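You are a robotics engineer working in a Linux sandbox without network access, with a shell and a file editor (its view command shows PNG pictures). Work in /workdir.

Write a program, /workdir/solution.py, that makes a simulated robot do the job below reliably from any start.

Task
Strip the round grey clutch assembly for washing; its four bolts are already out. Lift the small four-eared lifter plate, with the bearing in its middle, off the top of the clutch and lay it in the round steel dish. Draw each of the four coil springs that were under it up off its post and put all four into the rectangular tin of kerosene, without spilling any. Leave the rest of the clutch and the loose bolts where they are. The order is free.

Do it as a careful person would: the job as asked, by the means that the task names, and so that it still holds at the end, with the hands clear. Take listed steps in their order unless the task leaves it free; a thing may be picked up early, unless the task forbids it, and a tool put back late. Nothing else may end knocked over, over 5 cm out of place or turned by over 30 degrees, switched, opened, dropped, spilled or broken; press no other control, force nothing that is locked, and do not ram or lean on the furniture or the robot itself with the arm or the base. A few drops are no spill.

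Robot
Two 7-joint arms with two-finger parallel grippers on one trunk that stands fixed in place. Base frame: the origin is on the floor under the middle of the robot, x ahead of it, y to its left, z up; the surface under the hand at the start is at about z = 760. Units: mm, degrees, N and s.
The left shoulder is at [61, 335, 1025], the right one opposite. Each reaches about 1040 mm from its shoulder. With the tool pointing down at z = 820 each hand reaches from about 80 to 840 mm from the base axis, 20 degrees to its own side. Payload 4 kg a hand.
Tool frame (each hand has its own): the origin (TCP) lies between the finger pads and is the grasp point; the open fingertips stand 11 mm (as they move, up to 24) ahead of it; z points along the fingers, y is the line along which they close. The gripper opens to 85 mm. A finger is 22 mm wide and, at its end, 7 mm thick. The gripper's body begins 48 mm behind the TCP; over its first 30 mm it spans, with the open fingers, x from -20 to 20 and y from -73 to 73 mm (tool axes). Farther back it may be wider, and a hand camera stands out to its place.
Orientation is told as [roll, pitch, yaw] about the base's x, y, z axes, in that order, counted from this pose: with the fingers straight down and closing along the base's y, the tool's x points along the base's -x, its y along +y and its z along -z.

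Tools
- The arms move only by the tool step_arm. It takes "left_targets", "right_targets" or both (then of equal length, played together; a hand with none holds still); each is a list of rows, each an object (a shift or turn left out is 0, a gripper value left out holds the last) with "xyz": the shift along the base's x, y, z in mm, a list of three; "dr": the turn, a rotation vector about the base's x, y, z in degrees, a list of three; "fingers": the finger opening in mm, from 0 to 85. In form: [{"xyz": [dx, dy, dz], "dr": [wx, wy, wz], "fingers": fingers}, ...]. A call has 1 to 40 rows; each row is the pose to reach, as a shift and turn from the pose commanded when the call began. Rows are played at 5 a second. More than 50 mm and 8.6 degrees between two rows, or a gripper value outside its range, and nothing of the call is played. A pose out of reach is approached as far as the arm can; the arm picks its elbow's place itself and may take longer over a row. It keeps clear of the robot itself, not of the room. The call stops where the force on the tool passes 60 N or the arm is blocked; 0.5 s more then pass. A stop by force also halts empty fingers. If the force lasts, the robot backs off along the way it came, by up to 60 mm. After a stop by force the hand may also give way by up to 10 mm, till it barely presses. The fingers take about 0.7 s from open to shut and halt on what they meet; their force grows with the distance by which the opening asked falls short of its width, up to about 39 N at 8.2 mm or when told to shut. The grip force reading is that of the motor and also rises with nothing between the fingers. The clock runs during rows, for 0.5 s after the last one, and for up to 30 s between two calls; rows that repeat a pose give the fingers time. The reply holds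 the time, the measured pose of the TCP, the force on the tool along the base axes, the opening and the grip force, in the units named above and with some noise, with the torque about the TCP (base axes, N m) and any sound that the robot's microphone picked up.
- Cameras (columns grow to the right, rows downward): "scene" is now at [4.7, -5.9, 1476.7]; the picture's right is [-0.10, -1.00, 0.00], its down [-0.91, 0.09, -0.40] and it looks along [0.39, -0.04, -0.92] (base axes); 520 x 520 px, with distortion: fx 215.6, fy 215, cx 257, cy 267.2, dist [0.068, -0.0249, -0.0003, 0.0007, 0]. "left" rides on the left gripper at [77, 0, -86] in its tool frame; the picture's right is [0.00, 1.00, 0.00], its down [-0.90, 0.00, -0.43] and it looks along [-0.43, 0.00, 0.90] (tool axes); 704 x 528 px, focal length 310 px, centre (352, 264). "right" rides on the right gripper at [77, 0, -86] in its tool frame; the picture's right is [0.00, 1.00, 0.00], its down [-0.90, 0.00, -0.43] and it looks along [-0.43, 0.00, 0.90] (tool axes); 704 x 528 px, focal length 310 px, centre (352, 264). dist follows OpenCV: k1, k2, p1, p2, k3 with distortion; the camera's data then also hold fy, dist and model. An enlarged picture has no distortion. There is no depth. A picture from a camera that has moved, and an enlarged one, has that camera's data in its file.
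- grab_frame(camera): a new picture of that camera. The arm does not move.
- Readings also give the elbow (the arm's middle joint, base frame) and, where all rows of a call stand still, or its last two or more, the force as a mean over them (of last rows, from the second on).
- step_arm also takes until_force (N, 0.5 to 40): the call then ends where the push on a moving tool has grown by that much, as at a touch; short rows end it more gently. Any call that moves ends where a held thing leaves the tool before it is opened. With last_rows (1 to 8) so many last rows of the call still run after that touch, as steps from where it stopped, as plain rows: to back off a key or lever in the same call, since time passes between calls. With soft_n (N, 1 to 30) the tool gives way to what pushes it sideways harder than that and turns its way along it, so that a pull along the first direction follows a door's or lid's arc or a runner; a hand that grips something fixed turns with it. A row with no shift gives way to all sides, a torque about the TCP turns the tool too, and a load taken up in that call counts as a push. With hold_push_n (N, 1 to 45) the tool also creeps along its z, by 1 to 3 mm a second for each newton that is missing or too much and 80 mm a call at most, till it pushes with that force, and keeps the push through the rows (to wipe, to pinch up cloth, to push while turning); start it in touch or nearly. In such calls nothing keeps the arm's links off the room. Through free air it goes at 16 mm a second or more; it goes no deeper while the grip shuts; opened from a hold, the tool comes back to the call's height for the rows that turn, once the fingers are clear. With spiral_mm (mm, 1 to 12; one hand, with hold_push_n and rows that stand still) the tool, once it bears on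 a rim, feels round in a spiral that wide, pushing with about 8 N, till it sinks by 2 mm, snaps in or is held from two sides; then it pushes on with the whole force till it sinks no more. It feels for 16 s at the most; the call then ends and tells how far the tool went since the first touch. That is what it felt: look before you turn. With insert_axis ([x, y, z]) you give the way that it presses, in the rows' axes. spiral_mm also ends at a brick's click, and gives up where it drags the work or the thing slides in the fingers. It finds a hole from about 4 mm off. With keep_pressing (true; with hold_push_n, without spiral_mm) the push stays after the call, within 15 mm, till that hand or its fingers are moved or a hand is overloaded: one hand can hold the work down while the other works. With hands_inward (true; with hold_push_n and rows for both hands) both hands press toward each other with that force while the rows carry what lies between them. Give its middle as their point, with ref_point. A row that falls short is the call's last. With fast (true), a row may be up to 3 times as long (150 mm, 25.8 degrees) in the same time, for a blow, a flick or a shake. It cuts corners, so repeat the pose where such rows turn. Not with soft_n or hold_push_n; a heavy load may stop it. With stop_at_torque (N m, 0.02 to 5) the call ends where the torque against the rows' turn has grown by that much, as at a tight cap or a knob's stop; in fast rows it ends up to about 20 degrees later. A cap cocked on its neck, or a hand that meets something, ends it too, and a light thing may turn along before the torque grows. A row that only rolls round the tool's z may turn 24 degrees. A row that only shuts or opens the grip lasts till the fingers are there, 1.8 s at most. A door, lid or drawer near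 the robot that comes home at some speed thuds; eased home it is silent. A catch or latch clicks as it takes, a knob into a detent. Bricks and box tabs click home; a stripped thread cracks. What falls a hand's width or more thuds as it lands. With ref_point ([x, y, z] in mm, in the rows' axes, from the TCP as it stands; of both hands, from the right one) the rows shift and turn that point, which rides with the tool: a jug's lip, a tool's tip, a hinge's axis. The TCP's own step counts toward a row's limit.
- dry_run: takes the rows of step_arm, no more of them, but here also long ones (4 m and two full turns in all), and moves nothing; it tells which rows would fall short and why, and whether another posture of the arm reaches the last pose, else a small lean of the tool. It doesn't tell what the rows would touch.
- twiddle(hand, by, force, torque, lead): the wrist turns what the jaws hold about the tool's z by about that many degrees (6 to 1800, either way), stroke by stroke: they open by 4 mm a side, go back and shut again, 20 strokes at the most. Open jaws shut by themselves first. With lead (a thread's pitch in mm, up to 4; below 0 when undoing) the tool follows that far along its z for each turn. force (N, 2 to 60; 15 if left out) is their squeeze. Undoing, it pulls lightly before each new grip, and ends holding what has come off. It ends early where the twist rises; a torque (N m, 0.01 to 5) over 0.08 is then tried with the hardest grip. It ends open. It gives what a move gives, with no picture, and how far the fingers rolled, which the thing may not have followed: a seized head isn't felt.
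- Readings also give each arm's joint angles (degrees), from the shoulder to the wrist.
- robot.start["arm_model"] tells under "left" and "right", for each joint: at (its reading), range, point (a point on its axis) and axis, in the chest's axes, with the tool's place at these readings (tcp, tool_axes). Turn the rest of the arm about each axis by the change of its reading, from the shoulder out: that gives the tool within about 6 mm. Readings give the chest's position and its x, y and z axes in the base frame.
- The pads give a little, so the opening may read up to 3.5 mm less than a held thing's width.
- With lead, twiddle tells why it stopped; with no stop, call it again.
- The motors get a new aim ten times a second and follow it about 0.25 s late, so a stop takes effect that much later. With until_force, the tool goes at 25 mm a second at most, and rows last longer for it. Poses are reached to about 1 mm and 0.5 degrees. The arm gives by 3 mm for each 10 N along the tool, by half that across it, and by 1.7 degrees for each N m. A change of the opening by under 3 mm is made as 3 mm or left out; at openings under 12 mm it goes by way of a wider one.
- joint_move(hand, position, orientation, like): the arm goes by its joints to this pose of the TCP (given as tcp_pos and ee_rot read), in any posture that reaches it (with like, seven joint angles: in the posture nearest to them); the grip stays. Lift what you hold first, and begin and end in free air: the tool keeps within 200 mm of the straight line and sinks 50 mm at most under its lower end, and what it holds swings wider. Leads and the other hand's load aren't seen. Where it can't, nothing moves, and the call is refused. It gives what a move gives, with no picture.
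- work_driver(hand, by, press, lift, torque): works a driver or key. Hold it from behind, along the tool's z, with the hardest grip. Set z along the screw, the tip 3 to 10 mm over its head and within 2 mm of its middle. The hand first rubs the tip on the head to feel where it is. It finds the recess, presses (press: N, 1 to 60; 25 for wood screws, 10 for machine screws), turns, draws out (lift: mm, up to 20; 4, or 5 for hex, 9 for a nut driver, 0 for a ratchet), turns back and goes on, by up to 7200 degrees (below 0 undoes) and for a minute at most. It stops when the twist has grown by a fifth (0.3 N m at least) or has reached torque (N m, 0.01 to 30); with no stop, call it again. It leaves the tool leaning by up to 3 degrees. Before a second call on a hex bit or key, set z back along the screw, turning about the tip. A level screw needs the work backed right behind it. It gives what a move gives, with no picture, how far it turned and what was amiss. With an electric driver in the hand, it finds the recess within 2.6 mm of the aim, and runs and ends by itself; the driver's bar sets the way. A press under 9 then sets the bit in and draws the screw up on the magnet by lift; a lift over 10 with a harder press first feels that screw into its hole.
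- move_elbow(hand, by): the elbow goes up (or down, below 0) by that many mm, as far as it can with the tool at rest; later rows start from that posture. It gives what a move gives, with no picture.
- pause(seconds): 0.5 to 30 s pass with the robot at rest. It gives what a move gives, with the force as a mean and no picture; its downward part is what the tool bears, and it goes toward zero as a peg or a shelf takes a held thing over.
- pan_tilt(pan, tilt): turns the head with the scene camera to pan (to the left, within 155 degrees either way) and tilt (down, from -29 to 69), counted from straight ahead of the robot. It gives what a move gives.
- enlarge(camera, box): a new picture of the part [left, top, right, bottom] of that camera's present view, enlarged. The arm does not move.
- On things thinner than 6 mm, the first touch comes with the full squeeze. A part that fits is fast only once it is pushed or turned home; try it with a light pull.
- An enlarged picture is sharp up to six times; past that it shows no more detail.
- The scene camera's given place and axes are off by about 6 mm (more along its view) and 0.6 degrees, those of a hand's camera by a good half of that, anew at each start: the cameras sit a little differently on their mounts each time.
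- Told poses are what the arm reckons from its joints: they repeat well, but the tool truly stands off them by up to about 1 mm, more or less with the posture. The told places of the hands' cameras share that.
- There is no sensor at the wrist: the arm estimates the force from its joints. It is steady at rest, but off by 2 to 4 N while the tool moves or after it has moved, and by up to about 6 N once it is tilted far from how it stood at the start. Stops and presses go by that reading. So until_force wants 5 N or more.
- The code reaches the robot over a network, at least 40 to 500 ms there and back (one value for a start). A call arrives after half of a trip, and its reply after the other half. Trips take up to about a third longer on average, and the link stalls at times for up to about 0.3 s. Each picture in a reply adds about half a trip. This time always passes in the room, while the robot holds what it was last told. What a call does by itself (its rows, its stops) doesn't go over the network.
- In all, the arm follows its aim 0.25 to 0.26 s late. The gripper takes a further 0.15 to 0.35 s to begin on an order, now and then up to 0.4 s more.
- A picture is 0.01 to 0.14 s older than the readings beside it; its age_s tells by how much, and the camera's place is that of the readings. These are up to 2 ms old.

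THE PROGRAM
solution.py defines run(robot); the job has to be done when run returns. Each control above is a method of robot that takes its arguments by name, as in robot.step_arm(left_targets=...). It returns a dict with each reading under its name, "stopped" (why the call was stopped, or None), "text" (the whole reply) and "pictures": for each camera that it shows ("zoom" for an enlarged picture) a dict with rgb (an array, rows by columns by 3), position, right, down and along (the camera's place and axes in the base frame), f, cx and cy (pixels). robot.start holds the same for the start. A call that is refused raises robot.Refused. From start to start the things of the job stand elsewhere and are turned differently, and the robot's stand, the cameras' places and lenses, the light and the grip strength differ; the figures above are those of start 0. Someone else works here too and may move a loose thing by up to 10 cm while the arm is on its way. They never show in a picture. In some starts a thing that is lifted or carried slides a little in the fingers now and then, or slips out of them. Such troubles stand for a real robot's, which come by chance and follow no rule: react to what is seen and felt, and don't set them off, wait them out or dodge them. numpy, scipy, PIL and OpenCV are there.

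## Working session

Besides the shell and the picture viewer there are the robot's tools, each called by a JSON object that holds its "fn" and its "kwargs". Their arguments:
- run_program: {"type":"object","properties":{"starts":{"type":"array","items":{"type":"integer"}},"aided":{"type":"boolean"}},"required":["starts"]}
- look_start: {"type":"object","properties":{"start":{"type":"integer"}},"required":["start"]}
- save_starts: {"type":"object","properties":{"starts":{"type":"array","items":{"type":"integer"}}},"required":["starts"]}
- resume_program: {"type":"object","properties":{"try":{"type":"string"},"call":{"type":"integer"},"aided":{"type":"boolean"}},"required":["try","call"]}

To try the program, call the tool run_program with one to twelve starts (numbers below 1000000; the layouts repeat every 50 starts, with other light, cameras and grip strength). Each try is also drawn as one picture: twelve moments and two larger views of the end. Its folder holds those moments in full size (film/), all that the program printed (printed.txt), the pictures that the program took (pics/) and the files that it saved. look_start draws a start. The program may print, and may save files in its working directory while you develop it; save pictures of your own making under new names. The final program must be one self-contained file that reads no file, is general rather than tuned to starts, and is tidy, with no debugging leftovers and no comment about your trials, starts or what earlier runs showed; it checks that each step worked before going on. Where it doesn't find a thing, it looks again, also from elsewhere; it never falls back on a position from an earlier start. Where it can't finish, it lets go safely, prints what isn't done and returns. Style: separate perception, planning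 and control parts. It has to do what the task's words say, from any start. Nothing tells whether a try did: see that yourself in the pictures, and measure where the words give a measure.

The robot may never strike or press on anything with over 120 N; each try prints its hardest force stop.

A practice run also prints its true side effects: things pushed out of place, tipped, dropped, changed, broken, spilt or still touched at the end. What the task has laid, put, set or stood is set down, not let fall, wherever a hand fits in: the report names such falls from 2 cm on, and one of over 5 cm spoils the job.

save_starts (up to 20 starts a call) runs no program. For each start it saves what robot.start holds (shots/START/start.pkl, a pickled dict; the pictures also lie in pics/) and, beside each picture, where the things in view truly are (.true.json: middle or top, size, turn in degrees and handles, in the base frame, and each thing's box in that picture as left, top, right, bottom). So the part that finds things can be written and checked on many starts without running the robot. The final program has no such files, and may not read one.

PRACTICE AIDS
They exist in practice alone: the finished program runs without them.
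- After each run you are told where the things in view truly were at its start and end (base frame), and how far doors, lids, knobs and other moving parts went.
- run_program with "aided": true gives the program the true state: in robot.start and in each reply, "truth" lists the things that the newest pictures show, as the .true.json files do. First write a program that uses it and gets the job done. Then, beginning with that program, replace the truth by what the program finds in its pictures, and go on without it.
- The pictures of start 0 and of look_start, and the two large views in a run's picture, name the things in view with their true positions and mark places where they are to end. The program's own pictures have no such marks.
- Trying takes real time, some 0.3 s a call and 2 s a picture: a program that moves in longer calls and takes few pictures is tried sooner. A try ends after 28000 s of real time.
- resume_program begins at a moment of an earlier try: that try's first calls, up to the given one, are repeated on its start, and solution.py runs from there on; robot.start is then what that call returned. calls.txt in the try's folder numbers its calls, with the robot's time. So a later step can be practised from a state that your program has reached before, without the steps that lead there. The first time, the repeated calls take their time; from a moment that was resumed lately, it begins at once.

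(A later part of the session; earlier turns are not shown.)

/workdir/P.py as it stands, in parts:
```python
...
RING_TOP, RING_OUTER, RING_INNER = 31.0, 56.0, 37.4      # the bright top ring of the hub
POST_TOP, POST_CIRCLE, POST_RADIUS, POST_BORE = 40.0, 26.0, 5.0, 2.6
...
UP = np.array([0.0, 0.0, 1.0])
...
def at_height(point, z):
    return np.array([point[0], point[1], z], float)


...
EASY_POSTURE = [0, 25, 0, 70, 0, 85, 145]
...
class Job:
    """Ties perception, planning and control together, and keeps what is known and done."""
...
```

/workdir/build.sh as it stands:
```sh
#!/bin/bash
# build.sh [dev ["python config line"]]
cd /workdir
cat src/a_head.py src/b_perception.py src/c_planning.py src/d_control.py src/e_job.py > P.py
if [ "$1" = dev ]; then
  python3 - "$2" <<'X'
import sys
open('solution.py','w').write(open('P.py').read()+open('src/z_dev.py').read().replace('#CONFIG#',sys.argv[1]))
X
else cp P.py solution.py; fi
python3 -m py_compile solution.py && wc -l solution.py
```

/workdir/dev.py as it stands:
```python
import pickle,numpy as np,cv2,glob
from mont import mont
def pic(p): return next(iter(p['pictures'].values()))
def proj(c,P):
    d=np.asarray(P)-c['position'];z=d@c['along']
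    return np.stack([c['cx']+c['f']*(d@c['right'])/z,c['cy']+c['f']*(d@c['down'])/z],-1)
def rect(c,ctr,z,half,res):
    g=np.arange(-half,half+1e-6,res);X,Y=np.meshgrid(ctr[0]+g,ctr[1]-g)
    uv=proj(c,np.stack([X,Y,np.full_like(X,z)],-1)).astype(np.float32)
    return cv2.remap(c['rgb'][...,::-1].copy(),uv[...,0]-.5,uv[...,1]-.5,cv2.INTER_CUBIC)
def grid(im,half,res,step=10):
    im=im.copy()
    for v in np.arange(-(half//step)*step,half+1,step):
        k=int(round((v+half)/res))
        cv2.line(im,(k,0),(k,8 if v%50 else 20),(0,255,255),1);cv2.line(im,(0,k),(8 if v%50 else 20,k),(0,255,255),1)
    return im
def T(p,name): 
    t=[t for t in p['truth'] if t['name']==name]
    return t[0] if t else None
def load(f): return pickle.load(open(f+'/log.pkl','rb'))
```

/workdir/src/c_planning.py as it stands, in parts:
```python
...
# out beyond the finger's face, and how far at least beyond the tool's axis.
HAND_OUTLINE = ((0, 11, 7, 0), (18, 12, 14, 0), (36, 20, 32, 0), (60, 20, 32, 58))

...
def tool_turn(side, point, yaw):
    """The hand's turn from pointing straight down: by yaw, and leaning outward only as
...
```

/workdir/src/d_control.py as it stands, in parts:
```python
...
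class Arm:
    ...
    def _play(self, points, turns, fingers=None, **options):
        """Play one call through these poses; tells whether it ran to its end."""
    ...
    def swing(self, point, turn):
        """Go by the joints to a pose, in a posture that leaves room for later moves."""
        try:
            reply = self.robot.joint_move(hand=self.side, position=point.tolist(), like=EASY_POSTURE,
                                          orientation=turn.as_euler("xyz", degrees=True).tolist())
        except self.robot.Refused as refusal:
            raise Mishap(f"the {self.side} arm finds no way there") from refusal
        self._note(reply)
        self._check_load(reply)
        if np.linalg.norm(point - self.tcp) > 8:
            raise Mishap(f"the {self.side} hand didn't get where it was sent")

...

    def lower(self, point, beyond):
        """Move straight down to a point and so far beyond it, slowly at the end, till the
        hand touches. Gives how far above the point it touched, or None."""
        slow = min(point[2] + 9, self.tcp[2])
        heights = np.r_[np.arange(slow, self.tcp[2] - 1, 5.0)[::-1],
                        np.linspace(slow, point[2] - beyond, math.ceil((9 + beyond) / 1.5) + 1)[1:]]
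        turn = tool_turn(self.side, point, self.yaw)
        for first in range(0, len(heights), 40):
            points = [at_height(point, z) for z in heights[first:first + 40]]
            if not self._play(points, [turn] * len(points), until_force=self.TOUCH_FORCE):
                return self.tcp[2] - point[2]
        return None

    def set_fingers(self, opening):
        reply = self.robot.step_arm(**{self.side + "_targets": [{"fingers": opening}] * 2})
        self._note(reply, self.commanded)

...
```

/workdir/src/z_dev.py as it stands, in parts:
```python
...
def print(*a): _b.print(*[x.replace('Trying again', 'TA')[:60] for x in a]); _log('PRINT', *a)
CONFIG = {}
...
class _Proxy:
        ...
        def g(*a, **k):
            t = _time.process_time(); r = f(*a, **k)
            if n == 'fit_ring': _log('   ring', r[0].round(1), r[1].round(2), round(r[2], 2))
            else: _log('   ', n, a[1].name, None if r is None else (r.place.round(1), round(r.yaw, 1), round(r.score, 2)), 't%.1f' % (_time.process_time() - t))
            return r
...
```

```bash
cd /workdir && cat src/e_job.py src/z_dev.py; python3 -c "import pyflakes; print(pyflakes.__version__)"
```

```text
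# ======================================================================================
# The job
# ======================================================================================

class Job:
    """Ties perception, planning and control together, and keeps what is known and done."""

    MOVED_AT_MOST = 140.0
    TRIES = 5

    def __init__(self, robot):
        self.robot = robot
        self.arms = {side: Arm(robot, side) for side in SIDE_SIGN}
        self.bench, self.bench_felt = NOMINAL_BENCH, False
        self.sightings = {}
        self.plate_done = False
        self.springs_done, self.spots_used = 0, 0
        self.slips, self.failed_grasps = [], []

    # ---- getting about ---------------------------------------------------------------

    def clear_height(self, arm, goal):
        """The TCP's height for the way to a goal. A load is carried no higher than need be."""
        if arm.load is None:
            return self.bench + LOW_LOOK
        tallest = tallest_on_way(arm.tcp, goal, self.sighting_of(TIN))
        return self.bench + tallest + 14 + arm.load.hang + fingertip_lead(arm.opening)

    def travel(self, arm, point, yaw, fingers=None):
        """Go up, if need be, and then over to a point at or above the clear height."""
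        clear = self.clear_height(arm, point)
        if arm.tcp[2] < clear - 2:
            arm.rise(clear, 20)
        arm.glide(at_height(point, max(point[2], clear)), yaw, fingers=fingers)

    def rest(self, arm):
        point = rest_point(arm.side, self.bench)
        if np.linalg.norm(arm.tcp - point) > 30:
            self.travel(arm, point, arm.yaw)

    def other_than(self, arm):
        return next(other for other in self.arms.values() if other is not arm)

    def arm_for(self, container):
        """The arm on the container's side, with the other one out of its way."""
        arm = self.arms[nearer_side(self.place_of(container))]
        self.rest(self.other_than(arm))
        return arm

    # ---- looking ---------------------------------------------------------------------

    def place_of(self, shape):
        return at_height(self.sightings[shape.name].place, self.bench)

    def sighting_of(self, shape):
        return self.sightings[shape.name]._replace(place=self.place_of(shape))

    def view_of(self, arm, place, yaw, height):
        self.travel(arm, vantage(place, yaw, height), yaw, None if arm.load else WIDEST_OPENING)
        return arm.look()

    def survey(self):
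        """Find the clutch, the dish and the tin with both hands' cameras."""
        for arm in self.arms.values():
            arm.unfold(survey_point(arm.side, self.bench))
        shapes = (CLUTCH, DISH, TIN)
        for shift, yaw in (((0, 0, 0), 0), ((60, -160, 0), 0), ((0, 180, 0), 30),
                           ((140, 0, -40), 90), ((-120, 0, 0), 60)):
            for arm in self.arms.values():
                sign = SIDE_SIGN[arm.side]
                if any(shift):
                    self.rest(self.other_than(arm))
                    self.travel(arm, survey_point(arm.side, self.bench)
                                + np.multiply(shift, (1, sign, 1)), yaw * sign)
                view = arm.look()
                for shape in shapes:
                    found = seen(view, shape, at_height(point, self.bench), 550)
                    known = self.sightings.get(shape.name)
                    if found and (known is None or found.score > known.score):
                        self.sightings[shape.name] = found
            if len(self.sightings) == len(shapes):
                return
        raise Mishap("not found: " + ", ".join(s.name for s in shapes
                                               if s.name not in self.sightings))

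    def search(self, arm, shape):
        """Find a thing anew from high up, and from elsewhere if need be."""
        last = self.place_of(shape)
        for place, yaw, height in search_vantages(arm.side, last, arm.yaw):
            view = self.view_of(arm, place, yaw, height)
            found = seen(view, shape, last, 2 * self.MOVED_AT_MOST)
            if found:
                self.sightings[shape.name] = found
                return found
        raise Mishap(f"the {shape.name} is not to be seen")

    def view_of_clutch(self, arm, yaw, height=LOW_LOOK):
        """A picture from above the clutch, following it if it has been moved."""
        for _ in range(self.TRIES):
            last = self.place_of(CLUTCH)
            view = self.view_of(arm, last, yaw, height)
            found = seen(view, CLUTCH, last, self.MOVED_AT_MOST, (-6, -3, 0, 3, 6)) \
                or self.search(arm, CLUTCH)
            self.sightings[CLUTCH.name] = found
            if level_distance(found.place, last) < 25:
                return view
        raise Mishap("the clutch isn't where it was just seen")

    def measure_clutch(self, arm, yaw):
        """A close picture of the clutch, and the clutch's exact place. At a hand's first
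        visit, pictures from two sides also tell how its camera truly sits."""
        views = []
        if not arm.calibrated:
            other_yaw = yaw + 90 * SIDE_SIGN[arm.side] * (1 if abs(yaw) < 100 else -1)
            views = [self.view_of_clutch(arm, other_yaw, height) for height in (200, LOW_LOOK)]
        views.append(self.view_of_clutch(arm, yaw))
        place, mount, misfit = fit_ring(views, self.place_of(CLUTCH), arm.mount,
                                        height_doubt=0.5 if self.bench_felt else 2.0,
                                        mount_doubt=0.01 if arm.calibrated else 1.0)
        arm.calibrated = misfit < 0.8
        if not arm.calibrated:
            raise Mishap("the pictures of the clutch don't agree")
        arm.mount = mount
        if not self.bench_felt:
            self.bench = place[2]
        self.sightings[CLUTCH.name] = self.sightings[CLUTCH.name]._replace(place=place)
        return views[-1], self.place_of(CLUTCH)

    def close_views(self, arm, point, radius, masks=()):
        """Enlarged pictures, from four sides, of what lies within this radius of a point."""
        views = []
        for tcp, yaw in close_vantages(arm.side, at_height(point, self.bench)):
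            self.travel(arm, tcp, yaw, WIDEST_OPENING)
            views.append(arm.look(arm.look().box_round(point, radius), masks))
        return views

    def strays_at(self, arm, part, point, radius, rests, masks=()):
        """The poses of fallen parts that rest in one of these ways near a point."""
        return confirmed_poses(self.close_views(arm, point, radius, masks), part, rests)

    def strays_on_bench(self, arm, part, container):
        """Look over the bench round where parts were lost, and closely at what is likely."""
        clutch, tin = self.place_of(CLUTCH), self.sighting_of(TIN)
        rests = rests_on_bench(part, clutch, self.place_of(container))
        ruled_out = [(clutch, RING_OUTER + 3), (self.place_of(DISH), DISH_RADIUS - 10)]
        for place, yaw in stray_vantages(arm.side, self.slips, clutch, self.place_of(container)):
            self.travel(arm, vantage(place, yaw, HIGH_LOOK), yaw, WIDEST_OPENING)
            hints = [(guess, rest) for box in BENCH_BOXES
                     for guess, rest in likely_poses([arm.look(box)], part, rests)
                     if not inside_tin(guess.centre, tin)
                     and all(level_distance(guess.centre, spot) > span for spot, span in ruled_out)]
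            if hints:
                guess, rest = max(hints, key=lambda hint: hint[0].score)
                poses = self.strays_at(arm, part, guess.centre, 55,
                                       [rest._replace(around=guess.centre, reach=14)])
                if poses:
                    return poses
                ruled_out.append((guess.centre, 15))
        return []

    # ---- taking and setting down -----------------------------------------------------

    def take(self, arm, grasp):
        """Come down round a part, shut the fingers on it and draw it straight up."""
        lead = fingertip_lead(grasp.width)
        hold = tcp_for(arm.side, grasp.tips, grasp.yaw, lead)
        hold[2] += tip_sag(tool_turn(arm.side, hold, grasp.yaw), grasp.width)
        self.travel(arm, hold, grasp.yaw, grasp.opening)
        if grasp.gap is None:
            if (arm.lower(hold, 0) or 0) > 3:
                raise Mishap("the fingers met something on their way down")
        else:
            lift = grasp.gap + lead - fingertip_lead(grasp.opening)
            early = arm.lower(hold - lift * UP, 10)
            if early is None or abs(early) > (4.5 if self.bench_felt else 8):
                raise Mishap("the fingers didn't touch down where they should")
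            if not self.bench_felt:
                self.bench, self.bench_felt = self.bench + early, True
                arm.calibrated = False
            arm.rise(arm.tcp[2] + lift, 10)
        arm.grip(grasp)
        try:
            arm.rise(arm.tcp[2] + grasp.hang + 14, 4)
        except Mishap:
            arm.release(grasp.opening)
            raise

    def set_down(self, arm, spot):
        """Lower the load till it bears on the floor at this spot, and only then let go."""
        load = arm.load
        point = tcp_for(arm.side, spot + load.hang * UP, arm.yaw, fingertip_lead(load.width))
        self.travel(arm, point, arm.yaw)
        early = arm.lower(point, 12 + load.hang / 2)
        if early is None or early > 15:
            raise Mishap("the part didn't touch down where it should")
        arm.release(load.opening)
        arm.rise(self.bench + LOW_LOOK, 15)

    def deliver(self, arm, container, next_spot):
        """Carry the load to its container, see that this is still there, and set it down."""
        for _ in range(self.TRIES):
            try:
                known = self.sighting_of(container)
                self.travel(arm, known.place, arm.yaw)
                view = arm.look()
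                fresh = still_there(view, container, known)
                if fresh is None:
                    self.search(arm, container)
                    continue
                self.sightings[container.name] = fresh
                self.set_down(arm, next_spot(fresh))
                return
            except Slipped:
                if not arm.still_holds():
                    raise
            except Mishap as mishap:
                if arm.load is None:
                    raise
                print(f"Trying again: {mishap}.")
        self.put_back(arm)
        raise Mishap(f"no way into the {container.name}")

    def put_back(self, arm):
        """Set the load down where it was taken from."""
        load = arm.load
        point = tcp_for(arm.side, load.tips, load.yaw, fingertip_lead(load.width))
        self.travel(arm, point, load.yaw)
        arm.lower(point, 45)
        arm.release(load.opening)
        arm.rise(self.bench + LOW_LOOK, 15)

    def transfer(self, arm, grasp, container, next_spot):
        """Take a part and set it down in its container, noting a failed grasp or a slip."""
        try:
            self.take(arm, grasp)
            self.deliver(arm, container, next_spot)
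            self.failed_grasps.clear()
        except Slipped:
            self.slips.append(arm.tcp)
            raise
        except Mishap:
            self.failed_grasps.append(grasp)
            raise

    def obstacles(self, bare_feet, seated_feet):
        return np.vstack([clutch_obstacles(self.place_of(CLUTCH), bare_feet, seated_feet),
                          container_obstacles(self.sighting_of(TIN), self.sighting_of(DISH))])

    # ---- the lifter plate ------------------------------------------------------------

    def plate_in_dish(self, arm):
        """The plate's sighting in the dish, or None; notes whether the plate is there."""
        dish = self.place_of(DISH)
        view = self.view_of(arm, dish, arm.yaw, 160)
        dish = seen(view, DISH, dish, self.MOVED_AT_MOST) or self.search(arm, DISH)
        self.sightings[DISH.name] = dish
        plate = seen(view, PLATE, dish.place + DISH_FLOOR * UP, 40, (0, PLATE_THICKNESS))
        self.plate_done = plate is not None
        return plate

    def turn_over(self, giver, plate):
        """Take the plate out of the dish and pass it from hand to hand, which turns it over;
        then lay it on the clutch's posts, where the first hand can take it again."""
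        taker = self.other_than(giver)
        grasp = dished_plate_grasp(giver.side, plate, self.place_of(DISH))
        back = fingertip_lead(PLATE_SPAN) - HANDOVER_OVERLAP / 2
        self.take(giver, grasp)
        self.plate_done = False
        self.travel(giver, at_height(giver.tcp, self.bench + HIGH_LOOK), giver.yaw)
        try:
            giver.swing(*handover_pose(giver.side, self.bench, back))
            taker.swing(*handover_pose(taker.side, self.bench, back + 70))
            taker.slide(handover_pose(taker.side, self.bench, back)[0], 5, until_force=8)
            taker.grip(grasp)
            giver.release(WIDEST_OPENING)
        finally:
            empty, holding = (taker, giver) if giver.load else (giver, taker)
            empty.slide(empty.tcp + empty.turn.apply(90 * UP), 15)
            empty.unfold(rest_point(empty.side, self.bench))
            holding.unfold(self.place_of(CLUTCH) + (-80, 0, HIGH_LOOK))
        self.set_down(taker, self.place_of(CLUTCH) + (POST_TOP - 4) * UP)

    def plate_at(self, arm, shape):
        """Poses of the plate on or against the clutch or the dish."""
        foot = self.place_of(shape)
        rim, floor = (DISH_TOP, DISH_FLOOR + 5) if shape is DISH else (RING_TOP, POST_TOP)
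        return self.strays_at(arm, LOOSE_PLATE, foot + rim * UP, shape.radius + 60,
                              plate_rests_at(foot, shape.radius, rim, floor))

    def plan_plate(self, arm):
        """A grasp on the plate, on the clutch or wherever it has fallen."""
        view, clutch = self.measure_clutch(arm, plate_yaw(arm.side))
        plate = seen(view, PLATE, clutch + POST_TOP * UP, 8)
        if plate:
            return seated_plate_grasp(arm.side, plate, clutch, self.failed_grasps)
        posts = seen(view, POSTS, clutch, 3)
        feet = [clutch + offset for offset in post_offsets(posts.yaw)] if posts else []
        poses = (not self.plate_in_dish(arm) and self.strays_on_bench(arm, LOOSE_PLATE, DISH)
                 or self.plate_at(arm, DISH) + self.plate_at(arm, CLUTCH))
        if not poses:
            raise Mishap("the lifter plate is not to be seen")
        pose = max(poses, key=lambda pose: pose.score)
        self.plate_done = level_distance(pose.centre, self.place_of(DISH)) < DISH_RADIUS - 25
        floor = self.bench + (DISH_FLOOR if self.plate_done else 0)
        grasp = stray_grasp(arm.side, LOOSE_PLATE, [pose], self.obstacles([], feet), floor,
                            self.failed_grasps)
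        if grasp is None:
            raise Mishap("there is no room for the fingers round the lifter plate")
        return grasp

    def stow_plate(self):
        """Lay the plate in the dish, right way up. One that has fallen in is laid down anew."""
        for tries_left in range(self.TRIES + 2, 0, -1):
            try:
                arm = self.arm_for(DISH)
                self.search(arm, DISH)
                self.transfer(arm, self.plan_plate(arm), DISH,
                              lambda dish: dish.place + DISH_FLOOR * UP)
                plate = self.plate_in_dish(arm)
                if plate is None:
                    raise Mishap("the lifter plate isn't seen in the dish")
                view = arm.look(arm.look().box_round(plate.place, PLATE_SPAN))
                if tries_left < 3 or not upside_down(view, plate):
                    return
                self.turn_over(arm, plate)
            except Mishap as mishap:
                print(f"Trying again: {mishap}.")

    # ---- the springs -----------------------------------------------------------------

    def next_tin_spot(self, tin):
        self.spots_used += 1
        return tin_spot(tin, self.spots_used - 1)

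    def plan_spring(self, arm):
        """A grasp on the next spring, or None if none is seen outside the tin. One that has
        fallen on the clutch comes first, as it may be in the way; one on the bench last."""
        view, clutch = self.measure_clutch(arm, spring_yaw(arm.side, self.place_of(CLUTCH)))
        posts = seen(view, POSTS, clutch, 3)
        if posts is None or seen(view, PLATE, clutch + POST_TOP * UP, 20):
            raise Mishap("the posts aren't seen uncovered")
        feet = sorted((clutch + offset for offset in post_offsets(posts.yaw)),
                      key=lambda foot: level_distance(foot, self.place_of(TIN)))
        seated = [foot for foot in feet if carries_spring(view, foot)]
        strays = []
        if len(seated) + self.springs_done < SPRING_COUNT:
            masks = [(foot + height * UP, 10) for foot in seated for height in (RING_TOP, POST_TOP - 2)]
            strays = self.strays_at(arm, LOOSE_SPRING, clutch + RING_TOP * UP, RING_OUTER + 20,
                                    spring_rests_on_clutch(clutch), masks)
            if not strays and not seated:
                strays = self.strays_on_bench(arm, LOOSE_SPRING, TIN)
        if not strays and not seated:
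            return None
        grasps = [stray_grasp(arm.side, LOOSE_SPRING, strays, self.obstacles(feet, seated),
                              self.bench, self.failed_grasps),
                  seated_spring_grasp(arm.side, seated, body_points(LOOSE_SPRING, strays),
                                      self.failed_grasps)]
        grasp = cheapest([(failures_like(g, self.failed_grasps), g) for g in grasps if g])
        if grasp is None:
            raise Mishap("there is no room for the fingers round a spring")
        return grasp

    def stow_springs(self):
        arm = self.arm_for(TIN)
        self.search(arm, TIN)
        for _ in range(SPRING_COUNT + 2 * self.TRIES):
            try:
                grasp = self.plan_spring(arm)
                if grasp is None:
                    return
                self.transfer(arm, grasp, TIN, self.next_tin_spot)
                self.springs_done += 1
            except Slipped as mishap:
                if inside_tin(arm.tcp, self.sighting_of(TIN), -25):
                    self.slips.pop()
                    self.springs_done += 1
                else:
                    print(f"Trying again: {mishap}.")
            except Mishap as mishap:
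                print(f"Trying again: {mishap}.")

    # ---- the whole -------------------------------------------------------------------

    def work(self):
        self.survey()
        self.stow_plate()
        self.stow_springs()

    def withdraw(self):
        for arm in self.arms.values():
            try:
                if arm.load is not None:
                    self.put_back(arm)
                self.rest(arm)
            except (Mishap, self.robot.Refused) as mishap:
                print(f"The {arm.side} hand isn't clear: {mishap}.")

    def report(self):
        if not self.plate_done:
            print("Not done: the lifter plate isn't in the dish.")
        if self.springs_done < SPRING_COUNT:
            print(f"Not done: {self.springs_done} of {SPRING_COUNT} springs are in the tin.")
        if self.plate_done and self.springs_done >= SPRING_COUNT:
            print("Done: the lifter plate lies in the dish and the springs are in the tin.")


def run(robot):
    job = Job(robot)
    try:
        job.work()
    except (Mishap, robot.Refused) as mishap:
        print(f"Stopping: {mishap}.")
    job.withdraw()
    job.report()


# ---------------------------------------------------------------- development wrapper
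import pickle as _pickle, builtins as _b, time as _time, traceback as _tb
_F = open('log.txt', 'w')
_LOG = []
def _log(*a): _b.print(*a, file=_F, flush=True)
def print(*a): _b.print(*[x.replace('Trying again', 'TA')[:60] for x in a]); _log('PRINT', *a)
CONFIG = {}
#CONFIG#

class _Proxy:
    def __init__(s, r):
        s._r = r; s.start = r.start; s.Refused = r.Refused; s.last = r.start; s.n = 0; s.tag = ''
    def __getattr__(s, name):
        f = getattr(s._r, name)
        def call(**k):
            s.n += 1
            try: o = f(**k)
            except s.Refused as e:
                _log(s.n, name, 'REFUSED', e); raise
            if name in ('grab_frame', 'enlarge'):
                _LOG.append((s.tag or _tb.extract_stack()[-4].name, k['camera'], s.last, o)); _log(s.n, name, k, len(_LOG) - 1)
            else:
                s.last = o
                h = 'left' if 'left_targets' in k or k.get('hand') == 'left' else 'right'
                extra = [l[:110] for l in o['text'].split('\n') if not l.startswith(('left', 'right', 'clock', 'chest', 'head', 'truth'))]
                who = '/'.join(x.name for x in _tb.extract_stack()[-5:-1] if x.name != '_play')
                _log(s.n, who, h[0], o['clock'], o[h + '_tcp_pos'], o[h + '_ee_rot'], 'F', o[h + '_wrist_force'], 'w', o[h + '_opening'], 'e', round(o[h + '_elbow'][2]), 'j', [round(j) for j in o[h + '_joint angles']], extra)
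                if extra and 'stop' in extra[0] and not any('changed by as much' in e for e in extra): _b.print(s.n, who, o[h + '_tcp_pos'], [e[:70] for e in extra])
            return o
        return call

_RNG = [None]; _PLAN = {}
_take0, _play0 = Job.take, Arm._play
def _take(self, arm, grasp):
    kind = 'plate' if grasp.radius > 25 else 'spring'; rng = _RNG[0]
    _PLAN.pop('at', None)
    _log('GRASP', kind, grasp)
    left = CONFIG.get(kind, 0)
    free = kind == 'plate' or CONFIG.get('multi') or (_PLAN.get('seated', 4) + self.springs_done >= 4 and grasp.gap == .8)
    if left and free and rng.random() < CONFIG.get('p', .6) + (kind == 'plate'):
        CONFIG[kind] = left - 1
        lo, hi = CONFIG.get(kind + '_at', (-20, 60))
        _PLAN['at'] = rng.uniform(lo, hi)
    return _take0(self, arm, grasp)
def _play(self, points, turns, fingers=None, **options):
    who = _tb.extract_stack()[-2].name, _tb.extract_stack()[-3].name
    if self.load is not None and 'at' in _PLAN and who[1] == 'travel':
        at = _PLAN['at']; start = self.commanded; end = points[-1]; far = np.linalg.norm(end - start)
        if (at < 0) == (who[0] == 'rise'):
            del _PLAN['at']
            if at > 1000: at = far - (at - 1000)
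            d = min(far, max(3, far + at) if at < 0 else at); n = max(2, math.ceil(d / (20 if at < 0 else 25)))
            rows = [{'xyz': ((end - start) / far * d * (k + 1) / n).tolist()} for k in range(n)]
            for r in rows[-2:]: r['fingers'] = min(85, self.load.width + 10)
            self.robot.step_arm(**{self.side + '_targets': rows})
            self._note(self.robot.step_arm(**{self.side + '_targets': [{'fingers': 0}] * 3}))
            _log('INJECTED', round(at)); raise Slipped('injected at %d' % at)
    return _play0(self, points, turns, fingers, **options)
Job.take, Arm._play = _take, _play
_ssg0 = seated_spring_grasp
def seated_spring_grasp(side, feet, *a):
    _PLAN['seated'] = len(feet); return _ssg0(side, feet, *a)

_stray_at0 = Job.strays_at
def _stray_at(self, arm, part, point, radius, rests, masks=()):
    n = len(_LOG); t = _time.process_time()
    R = _stray_at0(self, arm, part, point, radius, rests, masks); c = self.place_of(CLUTCH)
    _STRAYS.append(dict(first=n, part=part.name, point=point, radius=radius, masks=masks, mount=arm.mount, clutch=c, dish=self.place_of(DISH), result=[(r.centre, r.turn.as_matrix(), r.score) for r in R]))
    T = [x for x in _LOG[n][3].get('truth', []) if x['name'] in ('worn clutch spring', 'clutch lifter plate') and part.name[-5:] in x['name']]
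    T = [x for x in T if level_distance(x['centre'], point) < radius and not (abs(x['centre'][2] - 785) < 2 and x['tilt'] < 4)]
    f = lambda v: ','.join('%d' % round(a) for a in v)
    if R or T: _b.print('  at', ' '.join('%s t%d %.2f' % (f(r.centre - c), math.degrees(math.acos(min(1, abs(r.turn.apply(UP)[2])))), r.score) for r in R[:2]), '| true', ' '.join('%s t%d' % (f(x['centre'] - c), x['tilt']) for x in T))
    if CONFIG.get('oracle'):
        V = [View(next(iter(_LOG[n + j][3]['pictures'].values())), arm.mount, 85, masks) for j in (1, 3, 5, 7)]
        R = [r for r in R if any(np.linalg.norm(x['centre'] - r.centre) < 9 for x in T)]
        for x in T:
            if all(np.linalg.norm(x['centre'] - r.centre) >= 9 for r in R) and x['centre'][2] > 779:
                t = min(x['tilt'], 180 - x['tilt'])
                R.append(match_pose(V, part, np.array(x['centre']) + 1.5 * UP, 2, turn_grid([t], range(0, 360, 10), range(0, 360, 45)), [-2, 0, 2]))
    return R
_STRAYS = []
Job.strays_at = _stray_at

for _n in ('locate', 'still_there', 'fit_ring'):
    def _wrap(f, n):
        def g(*a, **k):
            t = _time.process_time(); r = f(*a, **k)
            if n == 'fit_ring': _log('   ring', r[0].round(1), r[1].round(2), round(r[2], 2))
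            else: _log('   ', n, a[1].name, None if r is None else (r.place.round(1), round(r.yaw, 1), round(r.score, 2)), 't%.1f' % (_time.process_time() - t))
            return r
        return g
    globals()[_n] = _wrap(globals()[_n], _n)

_run = run
def run(robot):
    p = _Proxy(robot)
    _RNG[0] = np.random.default_rng(int(robot.start['pictures']['left']['rgb'].sum()) % 100000)
    try: _run(p)
    finally:
        _b.print('clock', p.last['clock'], 'calls', p.n)
        if CONFIG.get('pickle', True): _pickle.dump(_LOG, open('log.pkl', 'wb')); _pickle.dump(_STRAYS, open('strays.pkl', 'wb'))Traceback (most recent call last):
  File "<string>", line 1, in <module>
    import pyflakes; print(pyflakes.__version__)
    ^^^^^^^^^^^^^^^
ModuleNotFoundError: No module named 'pyflakes'
```

```bash
cd /workdir && sed -i 's/found = seen(view, shape, at_height(point, self.bench), 550)/found = seen(view, shape, at_height(arm.tcp, self.bench), 550)/' src/e_job.py
cat > lint.py <<'E'
import symtable, builtins, sys, ast, re
src = open(sys.argv[1]).read()
top = symtable.symtable(src, 'x', 'exec')
glob = {s.get_name() for s in top.get_symbols() if s.is_assigned() or s.is_imported() or s.is_namespace()}
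used = set()
def walk(t):
    for s in t.get_symbols():
        n = s.get_name()
        if s.is_referenced() and (s.is_global() or t is top):
            used.add(n)
            if n not in glob and not hasattr(builtins, n): print('UNDEFINED', n, 'in', t.get_name(), t.get_lineno())
        if t.get_type() == 'function' and s.is_local() and not s.is_referenced() and not s.is_parameter() and n != '_':
            free = any(n in [x.get_name() for x in c.get_symbols()] for c in t.get_children())
            if not free: print('unused local', n, 'in', t.get_name())
    for c in t.get_children(): walk(c)
walk(top)
print('unused globals:', sorted(glob - used - {'run'}))
tree = ast.parse(src)
attrs = {n.attr for n in ast.walk(tree) if isinstance(n, ast.Attribute) and isinstance(n.ctx, ast.Load)}
for c in [n for n in tree.body if isinstance(n, ast.ClassDef)]:
    defs = {f.name for f in c.body if isinstance(f, ast.FunctionDef)} | {t.id for a in c.body if isinstance(a, ast.Assign) for t in a.targets if isinstance(t, ast.Name)}
    stores = {n.attr for n in ast.walk(c) if isinstance(n, ast.Attribute) and isinstance(n.ctx, ast.Store) and isinstance(n.value, ast.Name) and n.value.id == 'self'}
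    for n in ast.walk(c):
        if isinstance(n, ast.Attribute) and isinstance(n.value, ast.Name) and n.value.id == 'self' and n.attr not in defs | stores: print('UNDEFINED attr', c.name, n.attr, n.lineno)
    for d in (defs | stores) - attrs:
        if not d.startswith('__'): print('unused member', c.name, d)
for i, l in enumerate(src.split('\n'), 1):
    if len(l) > 100: print('long line', i, len(l))
E
sed -i 's|^python3 -m py_compile solution.py|python3 lint.py P.py; python3 -m py_compile solution.py|' build.sh
./build.sh dev "CONFIG.update(plate=1, plate_at=(1040,1085))"
```

```text
unused local reach in fit_ring
unused local centre in misfits
unused local x in both_sides
unused local y in both_sides
unused local field in rim_field
unused local half in match_pose
unused local route in rests_on_bench
unused local tiles in rests_on_bench
unused local astray in route
unused local gap in seated_plate_grasp
unused local upper in spring_holds
unused local yaw in spring_holds
unused local other_yaw in measure_clutch
unused local tin in strays_on_bench
unused local rests in strays_on_bench
unused globals: ['POST_BORE']
long line 848 101
long line 1288 104
1458 solution.py
```

```bash
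cd /workdir && python3 - <<'E'
s=open('lint.py').read()
a=s.index("        if t.get_type() == 'function'"); b=s.index("    for c in t.get_children(): walk(c)")
s=s[:a]+s[b:]
s=s.replace("print('unused globals:', sorted(glob - used - {'run'}))","names={n.id for n in ast.walk(ast.parse(src)) if isinstance(n, ast.Name) and isinstance(n.ctx, ast.Load)}\nif glob-names-{'run'}: print('unused globals:', sorted(glob - names - {'run'}))\nfor f in ast.walk(ast.parse(src)):\n    if isinstance(f, ast.FunctionDef):\n        st={n.id for n in ast.walk(f) if isinstance(n, ast.Name) and isinstance(n.ctx, ast.Store)}|{a.arg for a in f.args.args}; ld={n.id for n in ast.walk(f) if isinstance(n, ast.Name) and isinstance(n.ctx, ast.Load)}\n        if st-ld-{'_','self'}: print('unused local', f.name, st-ld-{'_','self'})\n        known=st|glob|set(dir(builtins))|{a.arg for g in ast.walk(f) if isinstance(g,(ast.FunctionDef,ast.Lambda)) for a in g.args.args+[x for x in (g.args.vararg,g.args.kwarg) if x]}|{g.name for g in ast.walk(f) if isinstance(g,(ast.FunctionDef,ast.ExceptHandler))}\n        if ld-known and f.col_offset<=4 and f.name not in ('misfits','cost','shades'): print('UNKNOWN', f.name, ld-known)")
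open('lint.py','w').write(s)
s=open('src/d_control.py').read()
s=s.replace("""            reply = self.robot.joint_move(hand=self.side, position=point.tolist(), like=EASY_POSTURE,
                                          orientation=turn.as_euler("xyz", degrees=True).tolist())""","""            reply = self.robot.joint_move(
                hand=self.side, position=point.tolist(), like=EASY_POSTURE,
                orientation=turn.as_euler("xyz", degrees=True).tolist())""")
open('src/d_control.py','w').write(s)
s=open('src/e_job.py').read()
s=s.replace("""            masks = [(foot + height * UP, 10) for foot in seated for height in (RING_TOP, POST_TOP - 2)]""","""            masks = [(foot + height * UP, 10) for foot in seated
                     for height in (RING_TOP, POST_TOP - 2)]""")
open('src/e_job.py','w').write(s)
E
./build.sh dev "CONFIG.update(plate=1, plate_at=(1040,1085))"
```

```text
unused local rim_field {'cell'}
1460 solution.py
```

{"fn": "run_program", "kwargs": {"starts": [153,155,156], "aided": true}}

```text
start 153: the program ran to its end; ended at 232 s after 130 calls; force stops 0; side effects: none; picture: runs/015_start153/film.png
truly, at the start (base frame, mm): clutch lifter plate middle [650.0, 49.0, 804.0], turned -90.0 degrees; parts dish top [593.0, -316.0, 774.0], turned 113.0 degrees; worn clutch spring middle [668.0, 32.0, 785.0], turned -90.0 degrees; kerosene wash tin middle [615.0, 320.0, 797.0], turned 74.0 degrees; worn clutch spring middle [668.0, 68.0, 785.0], turned -90.0 degrees; worn clutch spring middle [632.0, 68.0, 785.0], turned -90.0 degrees; worn clutch spring middle [632.0, 32.0, 785.0], turned -90.0 degrees; lifter bearing ring middle [650.0, 50.0, 804.0], turned to 0.0 degrees (shut 0.0, open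 360.0); steel parts dish middle [593.0, -316.0, 781.0], turned 113.0 degrees; ribbed clutch hub middle [650.0, 50.0, 778.0], turned -90.0 degrees; clutch pressure plate middle [650.0, 50.0, 780.0], turned -90.0 degrees
truly, at the end (base frame, mm): clutch lifter plate middle [591.0, -317.0, 778.0], turned -125.0 degrees; parts dish top [593.0, -316.0, 774.0], turned 114.0 degrees; kerosene wash tin middle [615.0, 320.0, 797.0], turned 74.0 degrees; lifter bearing ring middle [591.0, -316.0, 778.0], turned to 0.2 degrees (shut 0.0, open 360.0); steel parts dish middle [593.0, -316.0, 781.0], turned 114.0 degrees
truly, parts that move: lifter bearing ring turns from 0 (shut) to 360 (open) degrees: 0 at the start, 0 to 0.2 on the way, 0.2 at the end; main bearing ring turns from 0 (shut) to 360 (open) degrees: 0 at the start, 0 to 0 on the way, 0 at the end; lower bearing ring turns from 0 (shut) to 360 (open) degrees: 0 at the start, 0 to 0 on the way, 0 at the end
TA: injected at 302.
  at -96,-261,3 t0 0.89 | true -94,-262,3 t0
Done: the lifter plate lies in the dish and the springs are 
clock 232.1 calls 130

start 155: the program ran to its end; ended at 391 s after 222 calls; force stops 0; side effects: lifter tipped; picture: runs/015_start155/film.png
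truly, at the start (base frame, mm): clutch lifter plate middle [600.0, -1.0, 804.0], turned -90.0 degrees; parts dish top [515.0, -155.0, 774.0], turned 2.0 degrees; worn clutch spring middle [618.0, -19.0, 785.0], turned -90.0 degrees; kerosene wash tin middle [530.0, 317.0, 797.0], turned -131.0 degrees; worn clutch spring middle [618.0, 18.0, 785.0], turned -90.0 degrees; worn clutch spring middle [582.0, 18.0, 785.0], turned -90.0 degrees; worn clutch spring middle [582.0, -19.0, 785.0], turned -90.0 degrees; steel parts dish middle [515.0, -155.0, 781.0], turned 2.0 degrees; lifter bearing ring middle [600.0, 0.0, 804.0], turned to 0.0 degrees (shut 0.0, open 360.0); ribbed clutch hub middle [600.0, 0.0, 778.0], turned -90.0 degrees
truly, at the end (base frame, mm): clutch lifter plate middle [528.0, -25.0, 765.0], turned 111.0 degrees; parts dish top [515.0, -155.0, 774.0], turned 2.0 degrees; kerosene wash tin middle [530.0, 317.0, 797.0], turned -131.0 degrees; worn clutch spring middle [501.0, 310.0, 778.0], turned -94.0 degrees
truly, parts that move: lifter bearing ring turns from 0 (shut) to 360 (open) degrees: 0 at the start, -0.7 to 0 on the way, -0.7 at the end; main bearing ring turns from 0 (shut) to 360 (open) degrees: 0 at the start, 0 to 0 on the way, 0 at the end; connecting rod turns from 0 (shut) to 360 (open) degrees: 0 at the start, 0 to 0 on the way, 0 at the end
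TA: injected at 117.
  at -72,-26,6 t0 0.76 | true -73,-25,4 t177
TA: there is no room for the fingers round the lifter plate.
  at -72,-26,6 t0 0.76 | true -73,-25,4 t177
TA: there is no room for the fingers round the lifter plate.
  at -72,-26,6 t0 0.76 | true -73,-25,4 t177
TA: there is no room for the fingers round the lifter plate.
  at -73,-25,7 t0 0.76 | true -73,-25,4 t177
TA: the fingers met something on their way down.
  at -72,-25,6 t0 0.76 | true -73,-25,4 t177
TA: there is no room for the fingers round the lifter plate.
  at -72,-26,6 t0 0.76 | true -73,-25,4 t177
TA: there is no room for the fingers round the lifter plate.
Not done: the lifter plate isn't in the dish.
clock 390.7 calls 222

start 156: the program ran to its end; ended at 363 s after 170 calls; force stops 0; side effects: none; picture: runs/015_start156/film.png
truly, at the start (base frame, mm): clutch lifter plate middle [550.0, -51.0, 804.0], turned -90.0 degrees; parts dish top [425.0, -406.0, 774.0], turned -175.0 degrees; worn clutch spring middle [568.0, -69.0, 785.0], turned -90.0 degrees; kerosene wash tin middle [467.0, 185.0, 797.0], turned 9.0 degrees; worn clutch spring middle [568.0, -32.0, 785.0], turned -90.0 degrees; worn clutch spring middle [532.0, -32.0, 785.0], turned -90.0 degrees; worn clutch spring middle [532.0, -68.0, 785.0], turned -90.0 degrees; lifter bearing ring middle [550.0, -50.0, 804.0], turned to 0.0 degrees (shut 0.0, open 360.0); steel parts dish middle [425.0, -406.0, 781.0], turned -175.0 degrees; ribbed clutch hub middle [550.0, -50.0, 778.0], turned -90.0 degrees; clutch bolt middle [690.0, -169.0, 771.0], turned -90.0 degrees; clutch pressure plate middle [550.0, -50.0, 780.0], turned -90.0 degrees; clutch bolt middle [728.0, -214.0, 765.0], turned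 -5.0 degrees; clutch bolt middle [753.0, -214.0, 765.0], turned 57.0 degrees; clutch bolt middle [756.0, -173.0, 765.0], turned 35.0 degrees
truly, at the end (base frame, mm): clutch lifter plate middle [424.0, -406.0, 778.0], turned 149.0 degrees; parts dish top [425.0, -406.0, 774.0], turned -175.0 degrees; kerosene wash tin middle [467.0, 185.0, 797.0], turned 9.0 degrees; lifter bearing ring middle [425.0, -406.0, 778.0], turned to 0.8 degrees (shut 0.0, open 360.0); steel parts dish middle [425.0, -406.0, 781.0], turned -175.0 degrees
truly, parts that move: lifter bearing ring turns from 0 (shut) to 360 (open) degrees: 0 at the start, 0 to 0.8 on the way, 0.8 at the end; main bearing ring turns from 0 (shut) to 360 (open) degrees: 0 at the start, 0 to 0 on the way, 0 at the end; connecting rod turns from 0 (shut) to 360 (open) degrees: 0 at the start, 0 to 0 on the way, 0 at the end; lower bearing ring turns from 0 (shut) to 360 (open) degrees: 0 at the start, 0 to 0 on the way, 0 at the end
TA: injected at 325.
  at -139,-242,6 t0 0.90 | true -140,-243,3 t180
Done: the lifter plate lies in the dish and the springs are 
clock 362.5 calls 170
```

```bash
cd /workdir && grep -n "turn_over" runs/015_start156/log.txt | cut -c1-260; tail -5 runs/015_start156/printed.txt; grep -n -A14 "GRASP plate" runs/015_start155/log.txt | tail -22 | cut -c1-250
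```

```text
127:72 work/stow_plate/turn_over/swing r 134.5 [520.0, -10.3, 1021.3] [90.2, 45.0, 0.1] F [3.4, -1.1, 1.5] w 70.0 e 1083 j [-38, 83, -79, 103, -28, 29, 162] []
128:73 work/stow_plate/turn_over/swing l 139.7 [519.9, 79.2, 1021.5] [89.7, 45.1, 179.8] F [-1.4, 2.0, 1.5] w 85.3 e 1205 j [-40, 65, -55, 102, -54, 54, 92] []
129:74 turn_over/slide l 143.3 [519.9, 9.9, 1021.2] [89.6, 45.2, 179.7] F [-0.6, 2.5, 1.4] w 85.3 e 1192 j [-33, 67, -58, 103, -60, 45, 96] []
130:75 stow_plate/turn_over/grip/set_fingers l 145.6 [520.0, 10.3, 1021.1] [90.0, 45.2, -180.0] F [-0.4, 2.7, 1.7] w 70.4 e 1190 j [-33, 68, -59, 103, -60, 45, 97] []
131:76 stow_plate/turn_over/release/set_fingers r 147.4 [520.0, -10.1, 1021.3] [90.2, 45.0, 0.1] F [2.9, -2.4, 1.8] w 85.3 e 1083 j [-38, 83, -79, 103, -28, 29, 162] []
132:77 turn_over/slide r 149.4 [520.2, -99.8, 1021.3] [90.2, 45.0, 0.0] F [2.5, -0.2, 2.9] w 85.3 e 1077 j [-49, 84, -79, 101, -19, 40, 154] []
133:78 stow_plate/turn_over/unfold/swing r 153.0 [440.1, -469.8, 1101.4] [0.1, -0.2, 0.2] F [1.7, -0.2, -0.6] w 85.3 e 1403 j [-66, 27, -73, 80, 26, 91, 175] []
134:79 stow_plate/turn_over/unfold/swing l 159.8 [470.3, -48.7, 1021.3] [-0.1, -0.1, 0.0] F [-0.7, 0.8, -1.2] w 70.0 e 1357 j [30, 38, -26, 60, 16, 85, 127] []
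137:82 turn_over/set_down/release/set_fingers l 167.8 [549.5, -48.5, 811.6] [0.0, 0.0, -0.1] F [1.0, 0.2, -1.5] w 84.7 e 1257 j [27, 57, -24, 63, 22, 64, 129] []
TA: injected at 325.
  at -139,-242,6 t0 0.90 | true -140,-243,3 t180
Done: the lifter plate lies in the dish and the springs are 
clock 362.5 calls 170
47-INJECTED 117
48-22 transfer/deliver/still_holds/set_fingers r 42.1 [545.8, -102.9, 832.1] [0.1, 0.1, -45.2] F [-0.4, 0.4, 0.7] w 0.0 e 1326 j [15, 44, -17, 84, 15, 54, 98] []
49-PRINT Trying again: injected at 117.
50-23 rise/slide r 43.5 [545.6, -103.5, 876.3] [0.2, 0.0, -45.2] F [2.2, 1.3, -1.0] w 0.0 e 1344 j [14, 41, -18, 82, 14, 59, 99] []
51-24 travel/glide r 45.9 [523.2, -162.0, 1020.8] [0.1, 0.2, -45.2] F [-0.6, 1.7, 0.0] w 85.2 e 1397 j [7, 28, -22, 76, 10, 78, 107] []
52-25 grab_frame {'camera': 'right'} 6
--
200:GRASP plate Grasp(tips=array([528.47103121, -25.2533504 , 767.72376089]), yaw=np.float64(-159.0), opening=np.float64(66.16680422534262), width=np.float64(51.16680422534261), gap=None, hang=0.0, radius=np.float64(35.75597852108092), leeway=np.floa
201-112 travel/glide r 173.2 [529.2, -25.5, 877.5] [0.1, -0.2, -159.2] F [-2.9, -1.9, -0.1] w 66.3 e 1334 j [39, 42, 12, 76, -9, 62, -6] []
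202-113 take/lower r 175.7 [528.1, -26.0, 841.9] [0.1, -0.3, -159.2] F [-1.5, -0.6, 0.2] w 66.3 e 1322 j [39, 45, 11, 79, -9, 58, -5] ['stopped in row 9 (right hand): the force on the tool changed by as much as was asked; the commanded pose now l']
203-PRINT Trying again: the fingers met something on their way down.
204-114 rise/slide r 177.7 [528.3, -26.1, 875.1] [0.0, -0.1, -159.3] F [0.4, -0.3, 0.8] w 66.3 e 1335 j [39, 42, 11, 77, -8, 62, -6] []
205-115 travel/glide r 179.4 [508.8, -158.7, 1020.5] [-0.1, 0.0, -159.3] F [0.9, 1.0, 0.8] w 85.2 e 1407 j [29, 25, 12, 80, -5, 76, 5] []
206-116 grab_frame {'camera': 'right'} 60
207-    locate dish (array([ 515.3, -154.1,  761. ]), 0.0, 0.84) t0.2
208-117 travel/glide r 184.1 [626.1, -27.4, 876.5] [0.1, -0.2, -49.8] F [-1.9, -0.8, 2.3] w 85.2 e 1271 j [24, 54, -12, 52, 10, 74, 97] []
209-118 grab_frame {'camera': 'right'} 61
210-    locate clutch (array([604. ,  -2.5, 755. ]), 0.0, 0.54) t0.1
211-    locate clutch (array([602. ,  -0.8, 758. ]), 0.0, 0.76) t0.1
212-    locate clutch (array([6.015e+02, 3.000e-01, 7.610e+02]), 0.0, 0.95) t0.1
213-    locate clutch (array([6.006e+02, 6.000e-01, 7.640e+02]), 0.0, 0.73) t0.1
214-    locate clutch (array([5.987e+02, 6.000e-01, 7.670e+02]), 0.0, 0.46) t0.1
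```

View /workdir/runs/015_start155/film.png

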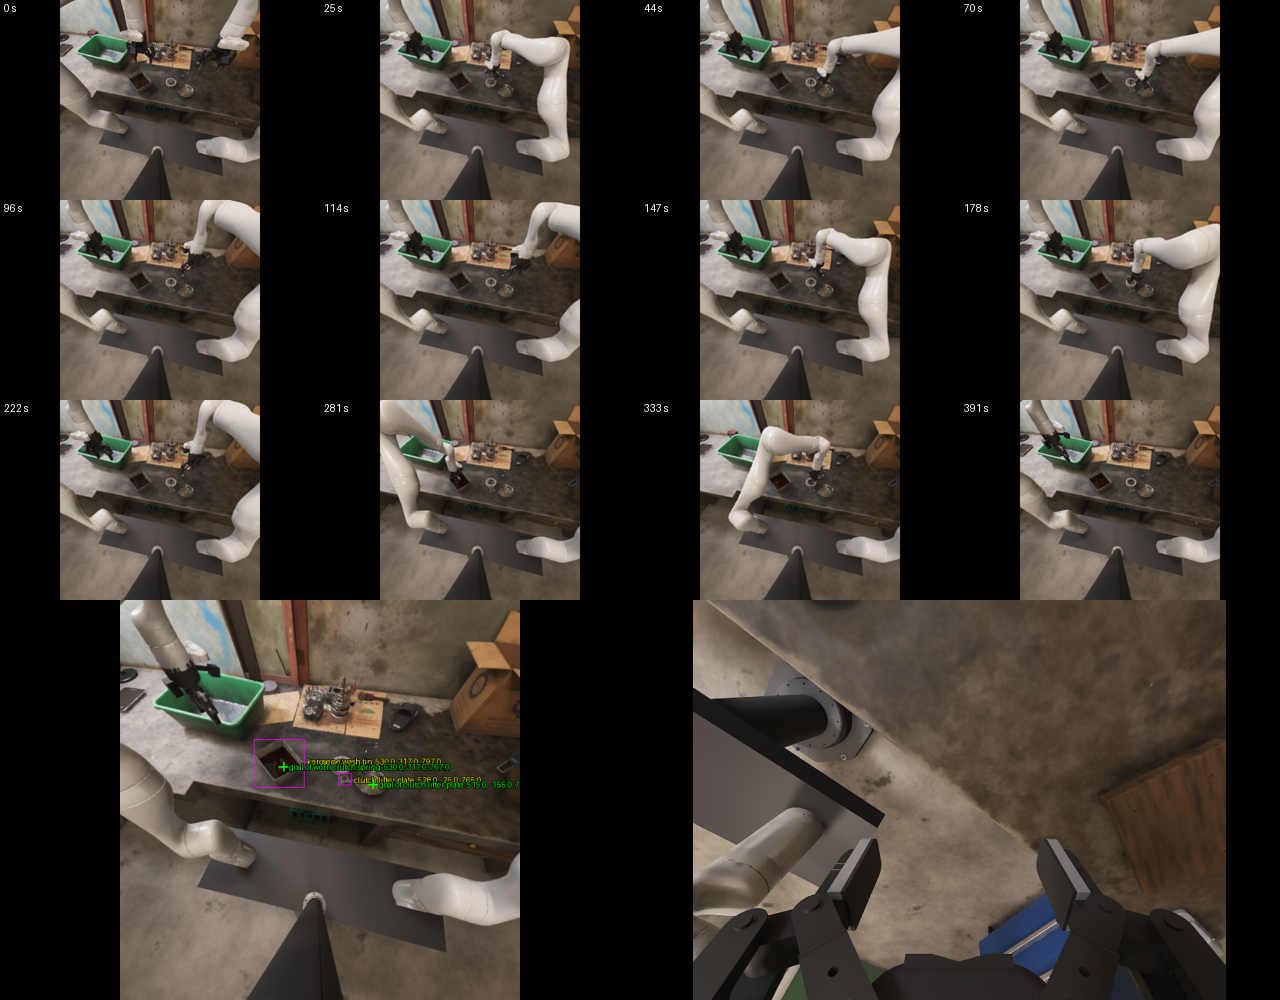

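```bash
cd /workdir && cat v1.py; python3 v1.py 015_start155:0
```

```text
from dev import *
import sys
ims=[]
for a in sys.argv[1:]:
    f,k=a.split(':');f=glob.glob('runs/'+f+'*')[0];L=load(f);S=pickle.load(open(f+'/strays.pkl','rb'))[int(k)]
    for j in (1,3,5,7): ims.append(pic(L[S['first']+j][3])['rgb'][:,88:616,::-1].copy())
mont(ims,'m.png',cols=4,scale=.62)
```

View /workdir/m.png

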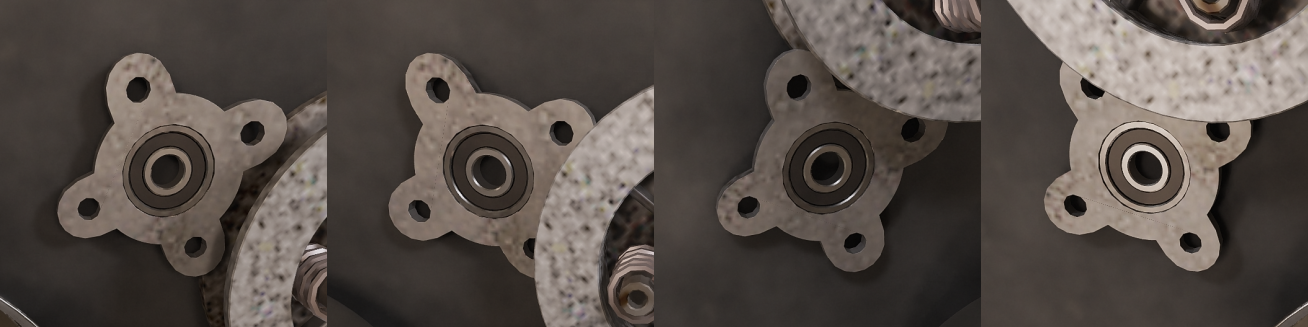

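```bash
cd /workdir && python3 - <<'E'
s=open('src/d_control.py').read()
a=s.index("    def lower(self, point, beyond):"); b=s.index("    def set_fingers")
s=s[:a]+'''    def _feel_down(self, point, beyond):
        slow = min(point[2] + 9, self.tcp[2])
        heights = np.r_[np.arange(slow, self.tcp[2] - 1, 5.0)[::-1],
                        np.linspace(slow, point[2] - beyond, math.ceil((9 + beyond) / 1.5) + 1)[1:]]
        turn = tool_turn(self.side, point, self.yaw)
        for first in range(0, len(heights), 40):
            points = [at_height(point, z) for z in heights[first:first + 40]]
            if not self._play(points, [turn] * len(points), until_force=self.TOUCH_FORCE):
                return self.tcp[2] - point[2]
        return None

    def lower(self, point, beyond):
        """Move straight down to a point and so far beyond it, slowly at the end, till the
        hand touches. Gives how far above the point it touched, or None. As the force
        reading wavers, an early touch counts only if it is felt twice."""
        before, touch = math.inf, self._feel_down(point, beyond)
        while touch is not None and 4.5 < touch < before - 2.5:
            before, touch = touch, self._feel_down(point, beyond)
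        return touch

'''+s[b:]
open('src/d_control.py','w').write(s)
s=open('src/c_planning.py').read()
s=s.replace("HAND_OUTLINE = ((0, 11, 7, 0), (18, 12, 14, 0), (36, 20, 32, 0), (60, 20, 32, 58))","HAND_OUTLINE = ((0, 11, 7, 0), (18, 12, 14, 0), (34, 20, 24, 0), (44, 20, 32, 0), (60, 20, 32, 58))")
open('src/c_planning.py','w').write(s)
s=open('src/z_dev.py').read()
s=s.replace("_run = run\n","if CONFIG.get('only') == 'plate':\n    Job.stow_springs = lambda self: None\n    Job.report = lambda self: print('plate', str(self.plate_done))\nif 'tries' in CONFIG: Job.TRIES = CONFIG['tries']\n_run = run\n")
open('src/z_dev.py','w').write(s)
E
./build.sh dev "CONFIG.update(plate=1, plate_at=(30,70), only='plate', tries=3)"
```

```text
unused local rim_field {'cell'}
1471 solution.py
```

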